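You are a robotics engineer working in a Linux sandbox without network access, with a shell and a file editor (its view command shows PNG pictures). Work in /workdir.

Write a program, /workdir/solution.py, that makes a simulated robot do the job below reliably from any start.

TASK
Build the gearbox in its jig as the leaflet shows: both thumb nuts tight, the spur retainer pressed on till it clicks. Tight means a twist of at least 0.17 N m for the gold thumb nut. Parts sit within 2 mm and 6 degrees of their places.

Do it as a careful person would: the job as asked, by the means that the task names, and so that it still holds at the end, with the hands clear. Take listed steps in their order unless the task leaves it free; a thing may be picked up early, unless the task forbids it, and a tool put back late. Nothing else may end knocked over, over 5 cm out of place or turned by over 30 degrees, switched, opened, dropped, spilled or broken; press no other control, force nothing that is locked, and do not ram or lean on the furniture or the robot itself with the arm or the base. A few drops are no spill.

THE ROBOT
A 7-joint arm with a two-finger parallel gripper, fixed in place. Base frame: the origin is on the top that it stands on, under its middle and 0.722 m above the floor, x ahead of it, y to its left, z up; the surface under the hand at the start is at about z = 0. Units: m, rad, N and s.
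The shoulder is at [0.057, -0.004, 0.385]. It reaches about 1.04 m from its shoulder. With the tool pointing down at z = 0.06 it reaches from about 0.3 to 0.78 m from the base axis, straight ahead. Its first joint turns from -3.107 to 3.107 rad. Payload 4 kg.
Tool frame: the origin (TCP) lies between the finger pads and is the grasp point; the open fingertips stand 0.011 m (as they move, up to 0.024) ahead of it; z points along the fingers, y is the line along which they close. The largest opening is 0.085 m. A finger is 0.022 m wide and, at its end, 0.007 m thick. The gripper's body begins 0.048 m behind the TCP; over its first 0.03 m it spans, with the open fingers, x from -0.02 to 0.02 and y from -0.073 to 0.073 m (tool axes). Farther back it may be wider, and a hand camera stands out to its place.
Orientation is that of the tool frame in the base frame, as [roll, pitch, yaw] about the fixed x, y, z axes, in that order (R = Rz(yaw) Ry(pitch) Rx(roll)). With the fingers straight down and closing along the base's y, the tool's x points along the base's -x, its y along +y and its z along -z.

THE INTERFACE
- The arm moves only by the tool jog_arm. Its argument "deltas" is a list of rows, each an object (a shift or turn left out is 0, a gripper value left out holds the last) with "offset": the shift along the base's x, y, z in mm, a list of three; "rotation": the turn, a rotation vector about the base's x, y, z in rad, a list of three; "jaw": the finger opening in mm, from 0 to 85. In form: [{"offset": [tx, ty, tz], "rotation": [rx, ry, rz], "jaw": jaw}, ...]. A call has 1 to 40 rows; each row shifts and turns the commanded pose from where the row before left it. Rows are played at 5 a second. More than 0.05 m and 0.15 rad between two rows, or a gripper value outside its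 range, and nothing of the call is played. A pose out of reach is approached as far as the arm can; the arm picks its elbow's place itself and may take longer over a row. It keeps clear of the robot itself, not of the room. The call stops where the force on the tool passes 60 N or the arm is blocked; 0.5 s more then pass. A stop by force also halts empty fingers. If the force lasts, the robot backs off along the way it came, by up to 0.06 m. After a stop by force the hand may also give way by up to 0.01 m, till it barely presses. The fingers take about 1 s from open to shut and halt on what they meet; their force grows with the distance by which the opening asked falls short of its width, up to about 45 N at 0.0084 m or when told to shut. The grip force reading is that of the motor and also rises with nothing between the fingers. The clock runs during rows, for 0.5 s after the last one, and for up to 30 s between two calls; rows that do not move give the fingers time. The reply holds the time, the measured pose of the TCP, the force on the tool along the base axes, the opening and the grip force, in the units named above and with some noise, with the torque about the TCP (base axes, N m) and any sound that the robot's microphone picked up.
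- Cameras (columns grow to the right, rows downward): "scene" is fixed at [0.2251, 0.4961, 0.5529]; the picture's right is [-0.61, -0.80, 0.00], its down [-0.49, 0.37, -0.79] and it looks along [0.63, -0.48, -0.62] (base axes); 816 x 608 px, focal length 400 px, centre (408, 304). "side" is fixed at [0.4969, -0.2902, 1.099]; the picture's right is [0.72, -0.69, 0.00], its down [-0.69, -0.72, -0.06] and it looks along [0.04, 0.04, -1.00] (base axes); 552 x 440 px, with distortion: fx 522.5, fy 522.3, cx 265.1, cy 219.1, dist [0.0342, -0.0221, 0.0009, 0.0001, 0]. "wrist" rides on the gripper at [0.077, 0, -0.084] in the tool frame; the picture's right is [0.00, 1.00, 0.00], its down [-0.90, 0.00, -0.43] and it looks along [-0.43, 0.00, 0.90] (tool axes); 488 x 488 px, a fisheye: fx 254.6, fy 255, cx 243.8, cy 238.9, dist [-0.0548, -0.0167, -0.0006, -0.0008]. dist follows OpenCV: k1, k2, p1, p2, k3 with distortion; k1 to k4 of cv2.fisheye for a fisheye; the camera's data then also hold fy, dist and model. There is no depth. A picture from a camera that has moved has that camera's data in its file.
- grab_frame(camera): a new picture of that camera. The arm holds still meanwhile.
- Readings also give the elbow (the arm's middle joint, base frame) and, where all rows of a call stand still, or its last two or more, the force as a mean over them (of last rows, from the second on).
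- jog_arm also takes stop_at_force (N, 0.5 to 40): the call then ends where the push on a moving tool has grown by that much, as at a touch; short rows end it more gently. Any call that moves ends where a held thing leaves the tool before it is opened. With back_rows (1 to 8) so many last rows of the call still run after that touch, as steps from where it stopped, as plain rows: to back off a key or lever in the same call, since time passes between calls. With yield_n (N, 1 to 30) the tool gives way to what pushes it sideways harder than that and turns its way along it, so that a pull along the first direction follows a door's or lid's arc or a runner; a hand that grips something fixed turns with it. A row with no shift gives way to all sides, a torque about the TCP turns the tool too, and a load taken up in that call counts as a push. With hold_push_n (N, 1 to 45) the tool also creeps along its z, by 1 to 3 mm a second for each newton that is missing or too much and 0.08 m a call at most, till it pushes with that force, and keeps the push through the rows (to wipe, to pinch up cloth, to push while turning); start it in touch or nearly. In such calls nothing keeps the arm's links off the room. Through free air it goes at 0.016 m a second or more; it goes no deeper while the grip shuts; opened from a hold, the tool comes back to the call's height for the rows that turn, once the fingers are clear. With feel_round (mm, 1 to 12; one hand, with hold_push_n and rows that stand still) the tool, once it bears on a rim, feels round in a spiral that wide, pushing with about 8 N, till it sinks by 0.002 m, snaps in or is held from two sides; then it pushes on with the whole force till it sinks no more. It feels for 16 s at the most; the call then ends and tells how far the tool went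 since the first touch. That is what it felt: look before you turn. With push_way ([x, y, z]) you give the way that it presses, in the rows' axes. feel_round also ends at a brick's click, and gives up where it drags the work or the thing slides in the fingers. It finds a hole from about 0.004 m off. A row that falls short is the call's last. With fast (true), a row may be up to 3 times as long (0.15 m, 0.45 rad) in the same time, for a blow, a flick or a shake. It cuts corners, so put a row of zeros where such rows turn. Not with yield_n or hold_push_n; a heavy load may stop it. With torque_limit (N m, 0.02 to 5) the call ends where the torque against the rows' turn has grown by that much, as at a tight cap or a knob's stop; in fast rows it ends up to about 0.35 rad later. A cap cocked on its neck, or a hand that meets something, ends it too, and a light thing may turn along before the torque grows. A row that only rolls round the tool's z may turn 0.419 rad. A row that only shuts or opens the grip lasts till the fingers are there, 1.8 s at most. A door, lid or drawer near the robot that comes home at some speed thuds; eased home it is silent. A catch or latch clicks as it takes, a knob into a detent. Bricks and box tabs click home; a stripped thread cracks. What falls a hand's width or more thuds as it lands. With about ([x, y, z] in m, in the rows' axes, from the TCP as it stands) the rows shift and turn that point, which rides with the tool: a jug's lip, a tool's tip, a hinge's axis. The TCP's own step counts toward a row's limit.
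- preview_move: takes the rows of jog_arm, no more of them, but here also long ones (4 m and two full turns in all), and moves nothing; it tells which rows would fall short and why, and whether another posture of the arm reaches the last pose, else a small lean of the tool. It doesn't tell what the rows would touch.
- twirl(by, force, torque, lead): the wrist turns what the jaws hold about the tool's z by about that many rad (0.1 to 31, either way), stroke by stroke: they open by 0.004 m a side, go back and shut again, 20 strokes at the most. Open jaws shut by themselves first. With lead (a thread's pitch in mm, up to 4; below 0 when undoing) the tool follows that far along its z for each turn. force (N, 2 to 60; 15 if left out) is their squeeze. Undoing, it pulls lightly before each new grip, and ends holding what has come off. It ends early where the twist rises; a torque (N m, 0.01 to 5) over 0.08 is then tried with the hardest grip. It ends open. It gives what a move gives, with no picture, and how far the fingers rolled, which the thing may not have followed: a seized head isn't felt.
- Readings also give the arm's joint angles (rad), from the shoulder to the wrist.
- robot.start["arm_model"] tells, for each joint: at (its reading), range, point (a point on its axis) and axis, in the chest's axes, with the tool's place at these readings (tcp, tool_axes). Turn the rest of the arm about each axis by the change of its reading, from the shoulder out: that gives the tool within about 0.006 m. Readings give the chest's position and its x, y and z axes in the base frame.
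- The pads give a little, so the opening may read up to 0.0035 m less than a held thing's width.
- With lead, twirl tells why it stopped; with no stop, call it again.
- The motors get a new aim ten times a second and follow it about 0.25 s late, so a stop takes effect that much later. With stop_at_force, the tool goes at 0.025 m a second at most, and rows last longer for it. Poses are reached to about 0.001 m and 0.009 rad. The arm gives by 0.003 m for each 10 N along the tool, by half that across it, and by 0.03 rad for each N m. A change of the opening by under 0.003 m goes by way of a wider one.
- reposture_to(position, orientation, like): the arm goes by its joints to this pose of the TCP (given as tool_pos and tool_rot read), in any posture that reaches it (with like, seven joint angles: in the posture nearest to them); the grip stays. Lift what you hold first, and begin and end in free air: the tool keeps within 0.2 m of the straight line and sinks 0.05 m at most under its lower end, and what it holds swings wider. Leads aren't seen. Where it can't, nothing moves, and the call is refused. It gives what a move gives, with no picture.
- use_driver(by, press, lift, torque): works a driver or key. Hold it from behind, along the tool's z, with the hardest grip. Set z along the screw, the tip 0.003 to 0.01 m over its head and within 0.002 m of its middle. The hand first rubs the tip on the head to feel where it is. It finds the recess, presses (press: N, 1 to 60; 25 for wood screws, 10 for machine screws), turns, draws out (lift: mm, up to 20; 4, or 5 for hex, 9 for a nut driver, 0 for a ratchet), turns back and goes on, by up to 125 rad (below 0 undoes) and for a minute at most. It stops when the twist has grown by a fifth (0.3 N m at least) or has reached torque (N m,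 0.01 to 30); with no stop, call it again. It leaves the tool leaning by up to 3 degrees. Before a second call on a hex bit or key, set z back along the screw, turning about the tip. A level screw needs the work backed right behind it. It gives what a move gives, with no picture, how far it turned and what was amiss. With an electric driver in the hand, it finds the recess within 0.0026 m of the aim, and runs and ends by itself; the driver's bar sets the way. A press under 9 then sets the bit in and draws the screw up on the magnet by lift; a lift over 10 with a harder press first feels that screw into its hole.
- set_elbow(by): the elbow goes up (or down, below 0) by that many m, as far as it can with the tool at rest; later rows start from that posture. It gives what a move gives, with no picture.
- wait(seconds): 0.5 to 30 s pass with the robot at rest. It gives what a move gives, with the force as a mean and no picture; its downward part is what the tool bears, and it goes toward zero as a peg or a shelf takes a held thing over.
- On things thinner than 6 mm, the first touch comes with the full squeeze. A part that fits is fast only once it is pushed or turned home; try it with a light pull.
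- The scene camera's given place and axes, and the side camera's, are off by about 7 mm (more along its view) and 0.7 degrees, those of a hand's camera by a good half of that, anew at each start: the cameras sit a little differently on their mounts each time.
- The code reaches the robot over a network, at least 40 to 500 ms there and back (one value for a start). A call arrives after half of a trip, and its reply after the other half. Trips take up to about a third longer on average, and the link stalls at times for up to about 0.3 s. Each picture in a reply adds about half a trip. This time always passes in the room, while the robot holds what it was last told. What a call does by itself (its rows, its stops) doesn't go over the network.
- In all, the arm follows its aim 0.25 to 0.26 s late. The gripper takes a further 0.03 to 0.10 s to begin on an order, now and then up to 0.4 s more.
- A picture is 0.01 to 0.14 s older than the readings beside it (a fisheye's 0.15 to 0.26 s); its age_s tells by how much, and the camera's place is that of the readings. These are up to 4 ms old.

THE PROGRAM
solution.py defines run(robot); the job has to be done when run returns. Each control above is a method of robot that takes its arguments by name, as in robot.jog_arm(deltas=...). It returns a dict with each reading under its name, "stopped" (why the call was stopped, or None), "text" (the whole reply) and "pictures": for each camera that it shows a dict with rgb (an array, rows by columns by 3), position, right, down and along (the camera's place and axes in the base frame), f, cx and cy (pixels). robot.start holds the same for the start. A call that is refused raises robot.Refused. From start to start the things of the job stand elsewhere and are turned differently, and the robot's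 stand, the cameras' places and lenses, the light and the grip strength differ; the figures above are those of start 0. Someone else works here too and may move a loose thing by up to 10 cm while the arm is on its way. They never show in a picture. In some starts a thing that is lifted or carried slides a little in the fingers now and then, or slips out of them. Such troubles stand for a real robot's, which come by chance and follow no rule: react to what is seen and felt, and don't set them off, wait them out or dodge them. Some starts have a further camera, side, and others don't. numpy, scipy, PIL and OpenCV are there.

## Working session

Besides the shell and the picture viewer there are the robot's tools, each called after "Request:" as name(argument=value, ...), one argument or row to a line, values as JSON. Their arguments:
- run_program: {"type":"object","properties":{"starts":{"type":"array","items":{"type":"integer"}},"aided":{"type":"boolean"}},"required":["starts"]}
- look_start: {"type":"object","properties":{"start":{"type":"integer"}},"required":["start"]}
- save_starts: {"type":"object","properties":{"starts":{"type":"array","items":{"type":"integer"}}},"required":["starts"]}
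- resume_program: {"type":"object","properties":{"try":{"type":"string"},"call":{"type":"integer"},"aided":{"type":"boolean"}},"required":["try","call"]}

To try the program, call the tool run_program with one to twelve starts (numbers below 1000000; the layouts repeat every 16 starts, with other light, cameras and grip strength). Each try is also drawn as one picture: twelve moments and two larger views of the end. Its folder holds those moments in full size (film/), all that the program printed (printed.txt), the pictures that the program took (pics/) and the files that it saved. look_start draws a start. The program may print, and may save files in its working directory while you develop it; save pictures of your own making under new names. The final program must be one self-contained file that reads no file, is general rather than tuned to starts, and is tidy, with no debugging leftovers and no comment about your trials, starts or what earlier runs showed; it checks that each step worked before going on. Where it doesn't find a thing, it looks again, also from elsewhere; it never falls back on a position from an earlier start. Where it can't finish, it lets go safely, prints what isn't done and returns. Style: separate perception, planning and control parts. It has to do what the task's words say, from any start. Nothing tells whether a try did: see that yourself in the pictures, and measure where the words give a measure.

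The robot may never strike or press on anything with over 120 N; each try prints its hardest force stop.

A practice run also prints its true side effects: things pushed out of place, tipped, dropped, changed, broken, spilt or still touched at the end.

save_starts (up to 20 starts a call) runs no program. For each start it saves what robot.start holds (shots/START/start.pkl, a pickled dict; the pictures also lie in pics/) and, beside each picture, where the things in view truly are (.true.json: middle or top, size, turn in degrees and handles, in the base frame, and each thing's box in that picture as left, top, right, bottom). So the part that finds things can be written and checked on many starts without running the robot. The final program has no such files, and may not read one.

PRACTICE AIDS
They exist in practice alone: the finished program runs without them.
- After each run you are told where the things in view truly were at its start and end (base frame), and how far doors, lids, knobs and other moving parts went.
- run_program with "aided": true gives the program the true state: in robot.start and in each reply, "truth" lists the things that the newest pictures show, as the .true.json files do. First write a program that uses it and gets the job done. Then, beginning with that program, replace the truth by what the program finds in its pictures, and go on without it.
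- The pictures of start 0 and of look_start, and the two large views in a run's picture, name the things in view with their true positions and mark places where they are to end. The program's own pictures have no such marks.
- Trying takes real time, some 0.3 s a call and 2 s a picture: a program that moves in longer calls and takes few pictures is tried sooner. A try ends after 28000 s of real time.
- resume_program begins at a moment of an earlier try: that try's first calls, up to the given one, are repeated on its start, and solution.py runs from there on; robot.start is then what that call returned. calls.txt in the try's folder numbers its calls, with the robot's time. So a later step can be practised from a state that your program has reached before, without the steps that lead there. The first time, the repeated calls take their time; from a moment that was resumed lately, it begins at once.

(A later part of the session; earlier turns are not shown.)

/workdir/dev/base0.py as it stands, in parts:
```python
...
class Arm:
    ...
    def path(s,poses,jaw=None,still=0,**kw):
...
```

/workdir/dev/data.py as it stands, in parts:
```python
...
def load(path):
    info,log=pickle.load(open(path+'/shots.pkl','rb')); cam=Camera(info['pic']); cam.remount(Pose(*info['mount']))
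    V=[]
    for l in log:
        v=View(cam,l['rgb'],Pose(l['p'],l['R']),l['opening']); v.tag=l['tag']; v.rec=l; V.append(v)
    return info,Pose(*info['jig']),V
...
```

View /workdir/start0/pics/000_scene.png

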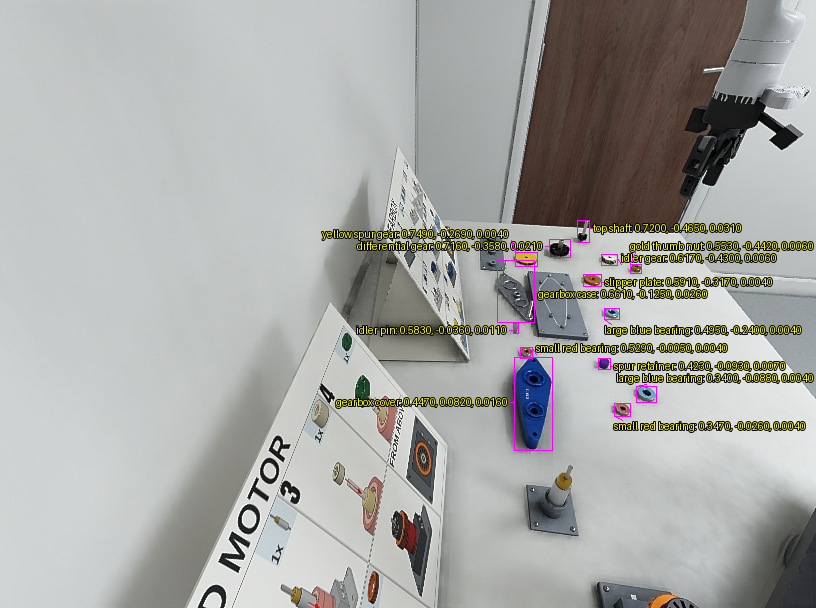

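```bash
cd /workdir && cat runs/009_start8/printed.txt | cut -c1-260 | head -150; ls runs/009_start8 runs/009_start8/film
```

```text
===== case
grip t 21.1 p [-0.2 -0.3 -0.1] e [0.4 0.3 1. ] [-0.  1. -2.] F [-0.  -0.1  0.4] T [0.02, -0.09, 0.03] open 53.6 32.7
above t 27.1 p [-0.3  0.  11.4] e [ 0.1  1.5 -1. ] [ 1. -2.  0.] F [ 0.7 -0.9 -2.2] T [-0.02, 0.0, 0.02] open 51.1 24.1
touch t 28.9 p [-0.5 -0.5  7.3] e [0. 0. 0.] [0. 0. 0.] F [ 0.1 -0.1 -2.1] T [0.04, 0.02, 0.01] open 51.1 23.8
  >> 37.9 ['the tool went since the first touch: [-0.0087, -0.0003, -0.0063]', 'stopped in row 10: it sank and bears again, or is held from two sides; the commanded pose is now the measured one']
felt t 37.9 p [-9.  -0.4  1.2] e [0. 0. 0.] [0. 0. 0.] F [-2.   1.   6.1] T [0.03, 0.02, 0.0] open 51.1 22.7
touch t 39.2 p [-8.7 -0.2  1.4] e [0. 0. 0.] [0. 0. 0.] F [-0.3 -0.1 -2.3] T [0.0, 0.04, -0.01] open 51.1 22.4
(array([ 0.1, -0.3, 26. ]), 0.0, 0, array([ 0., 51.]))
===== blue
grip t 64.8 p [0.2 0.4 0.4] e [-0.1 -0.5  0.5] [-2. -0.  1.] F [-0.  -0.2  0.1] T [0.01, 0.0, 0.01] open 27.6 41.9
above t 73.2 p [ 0.1 -0.5  6.7] e [-0.3 -0.6 -0.1] [-4.  1. -3.] F [ 0.2 -0.3  0.2] T [-0.01, -0.04, 0.01] open 27.6 42.4
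touch t 75.0 p [-0.  -0.5  2. ] e [0. 0. 0.] [0. 0. 0.] F [-0.4 -0.1 -0.9] T [0.0, -0.02, -0.01] open 27.2 41.4
  >> 87.1 ['the tool went since the first touch: [0.0, 0.0018, -0.0012]', 'stopped in row 10: it sank and bears again, or is held from two sides; the commanded pose is now the measured one']
felt t 87.1 p [-0.3  1.3 -0.2] e [0. 0. 0.] [0. 0. 0.] F [-0.9 -0.6  8. ] T [0.01, 0.02, 0.02] open 27.2 41.1
(array([33.1,  1.7, 13. ]), -106.0, 0, array([ 9., 17.]))
===== red
grip t 102.9 p [ 0.4  0.5 -0.2] e [-0.1  0.9  0.6] [-1.  3. -4.] F [0.2 0.  0.2] T [0.04, -0.01, 0.0] open 22.1 42.7
above t 108.9 p [ 0.1 -0.1  7. ] e [-0.7 -0.2 -0.2] [ 5.  4. -0.] F [ 0.3  0.5 -0.4] T [-0.01, -0.02, -0.01] open 22.1 42.2
touch t 111.0 p [ 0.1  0.  -0.1] e [0. 0. 0.] [0. 0. 0.] F [-0.8 -0.9 -0.1] T [0.0, -0.05, -0.03] open 22.1 41.9
(array([-33.9,   0.7,  13. ]), 155.0, 0, array([ 9., 17.]))
===== pin
grip t 127.6 p [ 1.  -0.2  0.8] e [ 0.8 -1.2  2.5] [-3.  1.  0.] F [-0.4 -2.3  5.3] T [-0.08, 0.02, 0.01] open 7.8 42.8
above t 135.4 p [-0.3  0.4 11. ] e [0.  0.  0.2] [ 3. -2.  1.] F [-0.9  0.9  0.1] T [-0.03, -0.01, 0.01] open 7.8 43.1
touch t 137.8 p [-0.5  0.4  0.1] e [0. 0. 0.] [0. 0. 0.] F [0.6 0.  1.9] T [-0.01, -0.02, -0.01] open 7.8 42.4
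(array([-7.9,  0.7, 20. ]), -77.0, 0, array([ 9., 31.]))
===== idler gear
grip t 154.6 p [-0.3  0.2  0.1] e [-0.1 -0.3 -0.3] [-2.  1.  0.] F [ 0.  -0.1 -0. ] T [-0.03, 0.0, -0.03] open 30.9 42.2
above t 161.6 p [ 0.3  0.3 16.7] e [ 0.4  0.9 -0.2] [ 5. -4.  0.] F [ 0.3  0.  -0.1] T [0.03, 0.0, 0.0] open 30.9 42.1
touch t 164.7 p [ 0.1 -0.5 -0. ] e [0. 0. 0.] [0. 0. 0.] F [-0.7  0.1  0.7] T [0.04, 0.02, -0.03] open 30.9 42.2
(array([-6.9, -0.3, 23. ]), -72.0, 0, array([17., 29.]))
===== shaft
grip t 183.4 p [-0.2  0.6 -0.4] e [-0.4 -0.5 -0.6] [-4.  0.  0.] F [ 0.  -0.2 -0.1] T [0.0, -0.03, -0.02] open 8.0 43.4
above t 194.2 p [ 0.7 -0.2 11.5] e [ 0.5 -0.6 -0.4] [-4. -4. -0.] F [ 1.1 -0.2 -0.1] T [-0.01, 0.01, 0.0] open 8.0 42.5
touch t 196.7 p [-0.1  0.3  0.1] e [0. 0. 0.] [0. 0. 0.] F [-0.3 -0.2 -0.3] T [-0.05, -0.01, 0.02] open 8.0 42.7
(array([-33.9,   0.7,  40. ]), 57.0, 0, array([ 9., 71.]))
===== diff
grip t 214.9 p [-1.1 -0.9 -1.7] e [ 0.9  0.1 -0.3] [-2. -4.  0.] F [-0.  -0.2  0.3] T [0.0, -0.01, 0.0] open 11.9 31.1
above t 223.7 p [-0.4 -0.3 10.8] e [-0.6 -0.8 -0.4] [-5. -4. -2.] F [-0.1  0.  -1.4] T [-0.02, 0.03, 0.02] open 11.9 31.5
touch t 226.1 p [0.4 0.2 0.1] e [0. 0. 0.] [0. 0. 0.] F [-0.2  0.5  0.3] T [-0.02, 0.0, 0.01] open 11.9 30.4
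(array([33.1, -1.3, 30. ]), -63.0, 0, array([ 9., 51.]))
===== cover
grip t 252.9 p [ 0.4 -0.1 -0.2] e [ 0.2  0.2 -0. ] [4. 2. 2.] F [-0.  -0.   0.6] T [-0.1, -0.05, 0.03] open 54.4 41.8
above t 265.1 p [-0.2  0.1 65.7] e [-0.6  0.7  0.4] [ 5.  2. -3.] F [ 0.4 -0.2 -1.6] T [0.03, 0.01, 0.0] open 54.4 41.9
touch t 273.1 p [ 0.3 -0.7 -0. ] e [0. 0. 0.] [0. 0. 0.] F [-0.6  1.  -0.4] T [-0.03, 0.01, 0.06] open 54.4 41.9
(array([ 0.1, -1.3, 25. ]), 0.0, 0, array([ 9., 40.]))
===== nut
grip t 294.4 p [-0.4 -0.5 -0.1] e [-0.1  0.5 -0.3] [-2. -1. -3.] F [-0.1 -0.1  0. ] T [0.01, 0.01, 0.04] open 21.6 42.0
above t 306.4 p [-0.1 -0.2 17.5] e [ 0.6  0.4 -0.2] [ 4. -3.  2.] F [-0.2 -0.3 -0.2] T [0.0, -0.02, 0.01] open 21.6 42.3
touch t 309.1 p [-0.5 -0.1  6.1] e [0. 0. 0.] [0. 0. 0.] F [ 1.  -0.5  0.4] T [-0.05, -0.02, -0.05] open 21.6 42.2
  >> 371.0 ['fingers rolled: 15.708', 'strokes: 6']
twirl t 371.0 p [-0.9 -0.6  4.6] e [0. 0. 0.] [0. 0. 0.] F [ 0.1 -0.1  0.1] T [-0.01, 0.02, 0.03] open 32.6 0.1
(array([76.1, -1.3, 45. ]), 102.0, 0, array([39., 51.]))
  >> 441.7 ['fingers rolled: 15.708', 'strokes: 6']
twirl t 441.7 p [-1.1  0.1  2.5] e [0. 0. 0.] [0. 0. 0.] F [ 0.2 -0.1  0.1] T [0.01, -0.03, 0.02] open 32.6 0.0
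(array([76.1, -0.3, 43. ]), -77.0, 0, array([37., 49.]))
  >> 490.1 ['fingers rolled: 6.51', 'strokes: 5', 'stopped: the twist at the wrist rose to the torque asked for']
twirl t 490.1 p [-1.5 -1.5  1. ] e [0. 0. 0.] [0. 0. 0.] F [-0.   0.3 -0.2] T [0.01, -0.02, 0.02] open 32.6 0.1
(array([76.1, -1.3, 42. ]), -104.0, 0, array([36., 48.]))
(array([76.1, -1.3, 42. ]), -104.0, 0, array([36., 48.]))
===== nut
grip t 508.1 p [-1.  -0.1  0.2] e [ 0.3 -0.6 -0.5] [ 0. -2.  1.] F [-0.1 -0.   0.1] T [-0.03, 0.02, -0.01] open 21.6 42.1
above t 517.7 p [-0.8 -0.  18.4] e [-0.2 -0.5  0.4] [-3. -0. -1.] F [0.2 0.8 0.7] T [0.01, 0.01, 0.03] open 21.2 42.3
touch t 520.5 p [-0.1  0.5  5.5] e [0. 0. 0.] [0. 0. 0.] F [ 1.1 -1.1 -0.3] T [0.04, -0.04, -0.04] open 21.2 41.7
  >> 581.8 ['fingers rolled: 15.882', 'strokes: 6']
twirl t 581.8 p [0.5 0.3 3.8] e [0. 0. 0.] [0. 0. 0.] F [ 0.2 -0.2  0.1] T [0.02, 0.01, 0.0] open 32.1 0.1
(array([-77.9,  -0.3,  45. ]), -114.0, 0, array([39., 51.]))
  >> 653.1 ['fingers rolled: 15.708', 'strokes: 6']
twirl t 653.1 p [-0.3  0.3  1. ] e [0. 0. 0.] [0. 0. 0.] F [ 0.  -0.  -0.1] T [-0.02, 0.0, -0.02] open 32.1 0.1
(array([-77.9,   0.7,  43. ]), 65.0, 0, array([37., 49.]))
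  >> 701.1 ['fingers rolled: 6.301', 'strokes: 5', 'stopped: the twist at the wrist rose to the torque asked for']
twirl t 701.1 p [ 0.3  0.2 -0.5] e [0. 0. 0.] [0. 0. 0.] F [ 0. -0.  0.] T [0.02, 0.01, 0.02] open 32.1 0.2
(array([-76.9,  -0.3,  42. ]), 50.0, 0, array([36., 48.]))
(array([-76.9,  -0.3,  42. ]), 50.0, 0, array([36., 48.]))
===== blue
grip t 720.0 p [1.7 0.  6. ] e [ 1.1 -0.1 13.4] [-7. 14.  3.] F [ 1.  -1.2 39.1] T [-0.01, 0.38, 0.2] open 22.7 17.7
  >> 721.4 ['stopped in row 3: the held thing left the tool; the commanded pose is now the measured one']
above t 729.2 p [ 0.7 -0.5 18.3] e [-0.3 -0.3  0. ] [ 5.  4. -1.] F [0.2 0.8 0. ] T [-0.01, -0.02, -0.03] open 18.9 0.1
touch t 731.7 p [0.9 0.  8.4] e [0. 0. 0.] [0. 0. 0.] F [0.5 0.8 0.8] T [0.01, 0.01, -0.02] open 18.9 0.0
  >> 749.0 ['the tool went since the first touch: [-0.0005, -0.0002, -0.004]']
felt t 749.0 p [ 0.4 -0.3  4.2] e [0. 0. 0.] [0. 0. 0.] F [-0.3  2.   8.1] T [-0.14, -0.01, 0.01] open 18.9 0.1
touch t 750.4 p [-0.9  0.6  4.6] e [0. 0. 0.] [0. 0. 0.] F [0.3 3.2 0.7] T [-0.07, 0.11, -0.02] open 18.2 0.1
(array([27.1,  5.7, 13. ]), -132.0, 0, array([ 9., 17.]))
===== red
posture [-0.114  0.634  0.     2.545  0.    -0.037  0.114] [-0.553  0.74  -0.597  2.529 -1.489 -0.389  1.574]
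  >> 772.2 ['stopped in row 3: the held thing left the tool; the commanded pose is now the measured one']
grip t 772.2 p [ 1.8 -0.1  3.6] e [ 1.5 -0.2  3. ] [2. 3. 3.] F [-0.  -0.3  4.5] T [0.03, 0.02, 0.0] open 12.5 0.0
above t 786.4 p [ 0.3 -1.2 37.6] e [ 0.2 -1.2 -0. ] [5. 4. 5.] F [0.  0.3 0.2] T [0.03, 0.02, 0.0] open 12.5 0.0
touch t 791.5 p [ 0.2  0.2 -4.3] e [ 0.1  0.2 -0.9] [5. 4. 5.] F [ 0.6  0.3 -1.1] T [-0.01, -0.01, 0.0] open 12.5 0.1
(array([-35.9,  28.7,  13. ]), 127.0, 0, array([ 9., 17.]))
===== slipper
grip t 809.8 p [-0.   0.8  0. ] e [ 0.5  1.  -0.9] [ 1.  1. -0.] F [0.  0.1 0. ] T [-0.03, 0.0, -0.03] open 37.0 33.4
above t 822.0 p [ 0.2  0.1 30.3] e [ 0.2 -0.1  0. ] [-4.  3. -2.] F [-0.1  0.6 -0.1] T [-0.02, 0.0, -0.02] open 37.0 33.3
touch t 824.6 p [ 0.5  0.7 19.5] e [0. 0. 0.] [0. 0. 0.] F [ 0.4 -0.7  0.4] T [-0.01, 0.02, 0.0] open 37.0 34.0
  >> 841.9 ['the tool went since the first touch: [-0.0013, 0.0005, -0.0004]']
felt t 841.9 p [-0.7  1.8 18.7] e [0. 0. 0.] [0. 0. 0.] F [ 0.1 -1.   7.7] T [0.26, -0.01, -0.06] open 37.0 33.3
touch t 843.4 p [-1.1  2.3 19. ] e [0. 0. 0.] [0. 0. 0.] F [ 0.5 -1.6  2.4] T [0.08, 0.01, 0.0] open 37.0 32.9
(array([-72.9, -62.3,  -1. ]), -56.0, 158, array([-15.,  12.]))
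===== yellow
grip t 863.7 p [-1.   0.3 -0.6] e [-0.3  0.5 -0.4] [-2. -2.  0.] F [-0.1  0.   0.1] T [-0.01, -0.04, -0.01] open 52.6 42.2
above t 873.7 p [-0.4 -0.5 22.3] e [ 0.9 -0.2  0.7] [-1.  1.  0.] F [ 0.5  0.1 -0.8] T [-0.01, -0.01, -0.06] open 52.6 42.2
touch t 875.5 p [-1.1 -0.6 18.7] e [0. 0. 0.] [0. 0. 0.] F [-0.2  0.1  1.1] T [0.02, 0.0, 0.0] open 52.6 42.0
  >> 892.8 ['the tool went since the first touch: [0.0, -0.002, 0.0]']
felt t 892.8 p [-0.9 -1.8 18.2] e [0. 0. 0.] [0. 0. 0.] F [0.  0.  7.8] T [0.24, -0.03, 0.02] open 52.6 42.1
touch t 894.2 p [-0.6 -1.5 18.1] e [0. 0. 0.] [0. 0. 0.] F [0.4 0.6 1. ] T [0.03, -0.01, -0.02] open 52.6 41.6
(array([-30.9,  -3.3,  26. ]), -33.0, 70, array([-3., 55.]))
===== retainer
grip t 910.7 p [ 0.  -0.1  0.3] e [ 0.5  0.2 -0.4] [ 1. -4.  3.] F [-0.1 -0.2  0.1] T [-0.01, 0.01, 0.01] open 16.4 33.8
above t 918.5 p [-0.9  0.5 14. ] e [0.3 0.3 0. ] [-2. -2.  1.] F [ 0.6  0.1 -0.1] T [0.03, 0.02, 0.01] open 16.4 34.3
touch t 921.2 p [-1.2  0.1 -3.3] e [-0.  -0.1 -0.3] [-2. -2.  1.] F [ 0.1 -0.5  0.4] T [0.0, 0.0, 0.01] open 16.4 33.8
press t 922.4 p [-1.3  0.2 -4.2] e [-0.1 -0.   0.3] [-1. -2.  3.] F [ 0.1  0.1 -0.1] T [0.0, -0.02, 0.0] open 16.4 34.4
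press t 923.7 p [-1.3  0.2 -6.2] e [-0.1 -0.  -0.2] [-3. -2.  2.] F [-0.2 -0.  -0.3] T [0.03, -0.01, 0.01] open 16.4 33.5
press t 925.0 p [-1.1  0.3 -7.6] e [ 0.1  0.1 -0.1] [-3. -2.  2.] F [0.1 0.4 0. ] T [-0.02, -0.01, -0.01] open 16.4 33.7
press t 926.2 p [-1.   0.2 -9.6] e [ 0.2 -0.  -0.6] [-3. -2.  2.] F [-0.2  0.2 -0.6] T [0.0, 0.01, -0.01] open 16.4 33.9
press t 927.5 p [ -1.2   0.4 -10.7] e [-0.   0.2 -0.2] [-3. -2.  3.] F [0.  0.1 0.2] T [-0.02, 0.0, -0.02] open 16.4 34.2
press t 928.8 p [ -1.1   0.3 -12.7] e [ 0.1  0.1 -0.7] [-3. -2.  1.] F [ 0.2  0.  -0.3] T [0.0, -0.01, 0.0] open 16.4 34.0
press t 930.0 p [ -1.1   0.3 -13.6] e [ 0.1  0.1 -0.1] [-1. -2.  3.] F [ 0.3 -0.5 -0.1] T [0.01, 0.02, 0.01] open 16.4 34.0
press t 931.3 p [ -1.2   0.3 -15.8] e [-0.   0.1 -0.8] [-2. -2.  1.] F [-0.1  0.2  0.1] T [0.01, 0.03, 0.03] open 16.4 33.4
press t 932.6 p [ -1.2   0.2 -16.8] e [-0.  -0.  -0.3] [-2. -2.  1.] F [ 0.3 -0.2 -0.3] T [0.01, 0.01, -0.01] open 16.4 34.1
press t 933.8 p [ -1.2   0.1 -19.1] e [-0.  -0.1 -1.1] [-3. -2.  1.] F [ 0.  -0.1 -0. ] T [0.0, 0.02, -0.02] open 16.4 34.0
press t 935.1 p [ -1.1   0.3 -19.7] e [ 0.1  0.1 -0.2] [-3. -2.  1.] F [ 0.2  0.3 -0.1] T [-0.03, 0.0, 0.03] open 16.4 33.4
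press t 936.4 p [ -1.    0.3 -21. ] e [0.2 0.1 0. ] [-3. -2.  1.] F [ 0.2  0.2 -0.1] T [0.04, 0.04, 0.0] open 16.4 33.9
(array([-49.9,   4.7,   9. ]), -64.0, 90, array([-1., 18.]))
runs/009_start8:
calls.txt
film
film.png
pics
printed.txt
shots.pkl
solution.py

runs/009_start8/film:
00_0s.png
01_27s.png
02_62s.png
03_92s.png
04_116s.png
05_147s.png
06_197s.png
07_245s.png
08_305s.png
09_517s.png
10_791s.png
11_948s.png
```

```bash
cd /workdir && cat dev/mont.py; python3 - <<'E'
import pickle,sys,cv2,numpy as np
sys.path.insert(0,'dev')
from mont import mont
L=pickle.load(open('runs/009_start8/shots.pkl','rb'))
print([l['tag'] for l in L])
ims=[l['rgb'] for l in L if l['tag'].startswith('above')][:12]
rows=[np.hstack([cv2.resize(i[100:440,74:414],(400,400)) for i in ims[k:k+4]]) for k in (0,4,8)]
cv2.imwrite('tmp/m.png',np.vstack(rows)[...,::-1])
E
```

```text
import sys
from PIL import Image
def mont(files,out,cols=4,scale=1,crop=None):
    ims=[Image.open(f).convert('RGB') if isinstance(f,str) else Image.fromarray(f) for f in files]
    if crop: ims=[i.crop(crop) for i in ims]
    if scale!=1: ims=[i.resize((int(i.size[0]*scale),int(i.size[1]*scale)),Image.BICUBIC) for i in ims]
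    w=max(i.size[0] for i in ims);h=max(i.size[1] for i in ims)
    M=Image.new('RGB',(w*cols,h*((len(ims)+cols-1)//cols)))
    for k,im in enumerate(ims): M.paste(im,((k%cols)*w,(k//cols)*h))
    M.save(out)
if __name__=='__main__':
    mont(sys.argv[4:],sys.argv[1],int(sys.argv[2]),float(sys.argv[3]))
['pre case', 'grip case', 'lift case', 'above case', 'post case', 'side', 'side', 'pre blue', 'grip blue', 'lift blue', 'above blue', 'post blue', 'pre red', 'grip red', 'lift red', 'above red', 'post red', 'pre pin', 'grip pin', 'lift pin', 'above pin', 'post pin', 'pre idler gear', 'grip idler gear', 'lift idler gear', 'above idler gear', 'post idler gear', 'pre shaft', 'grip shaft', 'lift shaft', 'above shaft', 'post shaft', 'pre diff', 'grip diff', 'lift diff', 'above diff', 'post diff', 'side', 'pre cover', 'grip cover', 'lift cover', 'above cover', 'post cover', 'pre nut', 'grip nut', 'lift nut', 'above nut', 'post nut', 'pre nut', 'grip nut', 'lift nut', 'above nut', 'post nut', 'pre blue', 'grip blue', 'lift blue', 'above blue', 'post blue', 'pre red', 'grip red', 'lift red', 'above red', 'post red', 'pre slipper', 'grip slipper', 'lift slipper', 'above slipper', 'post slipper', 'pre yellow', 'grip yellow', 'lift yellow', 'above yellow', 'post yellow', 'pre retainer', 'grip retainer', 'lift retainer', 'above retainer', 'post retainer', 'side']
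```

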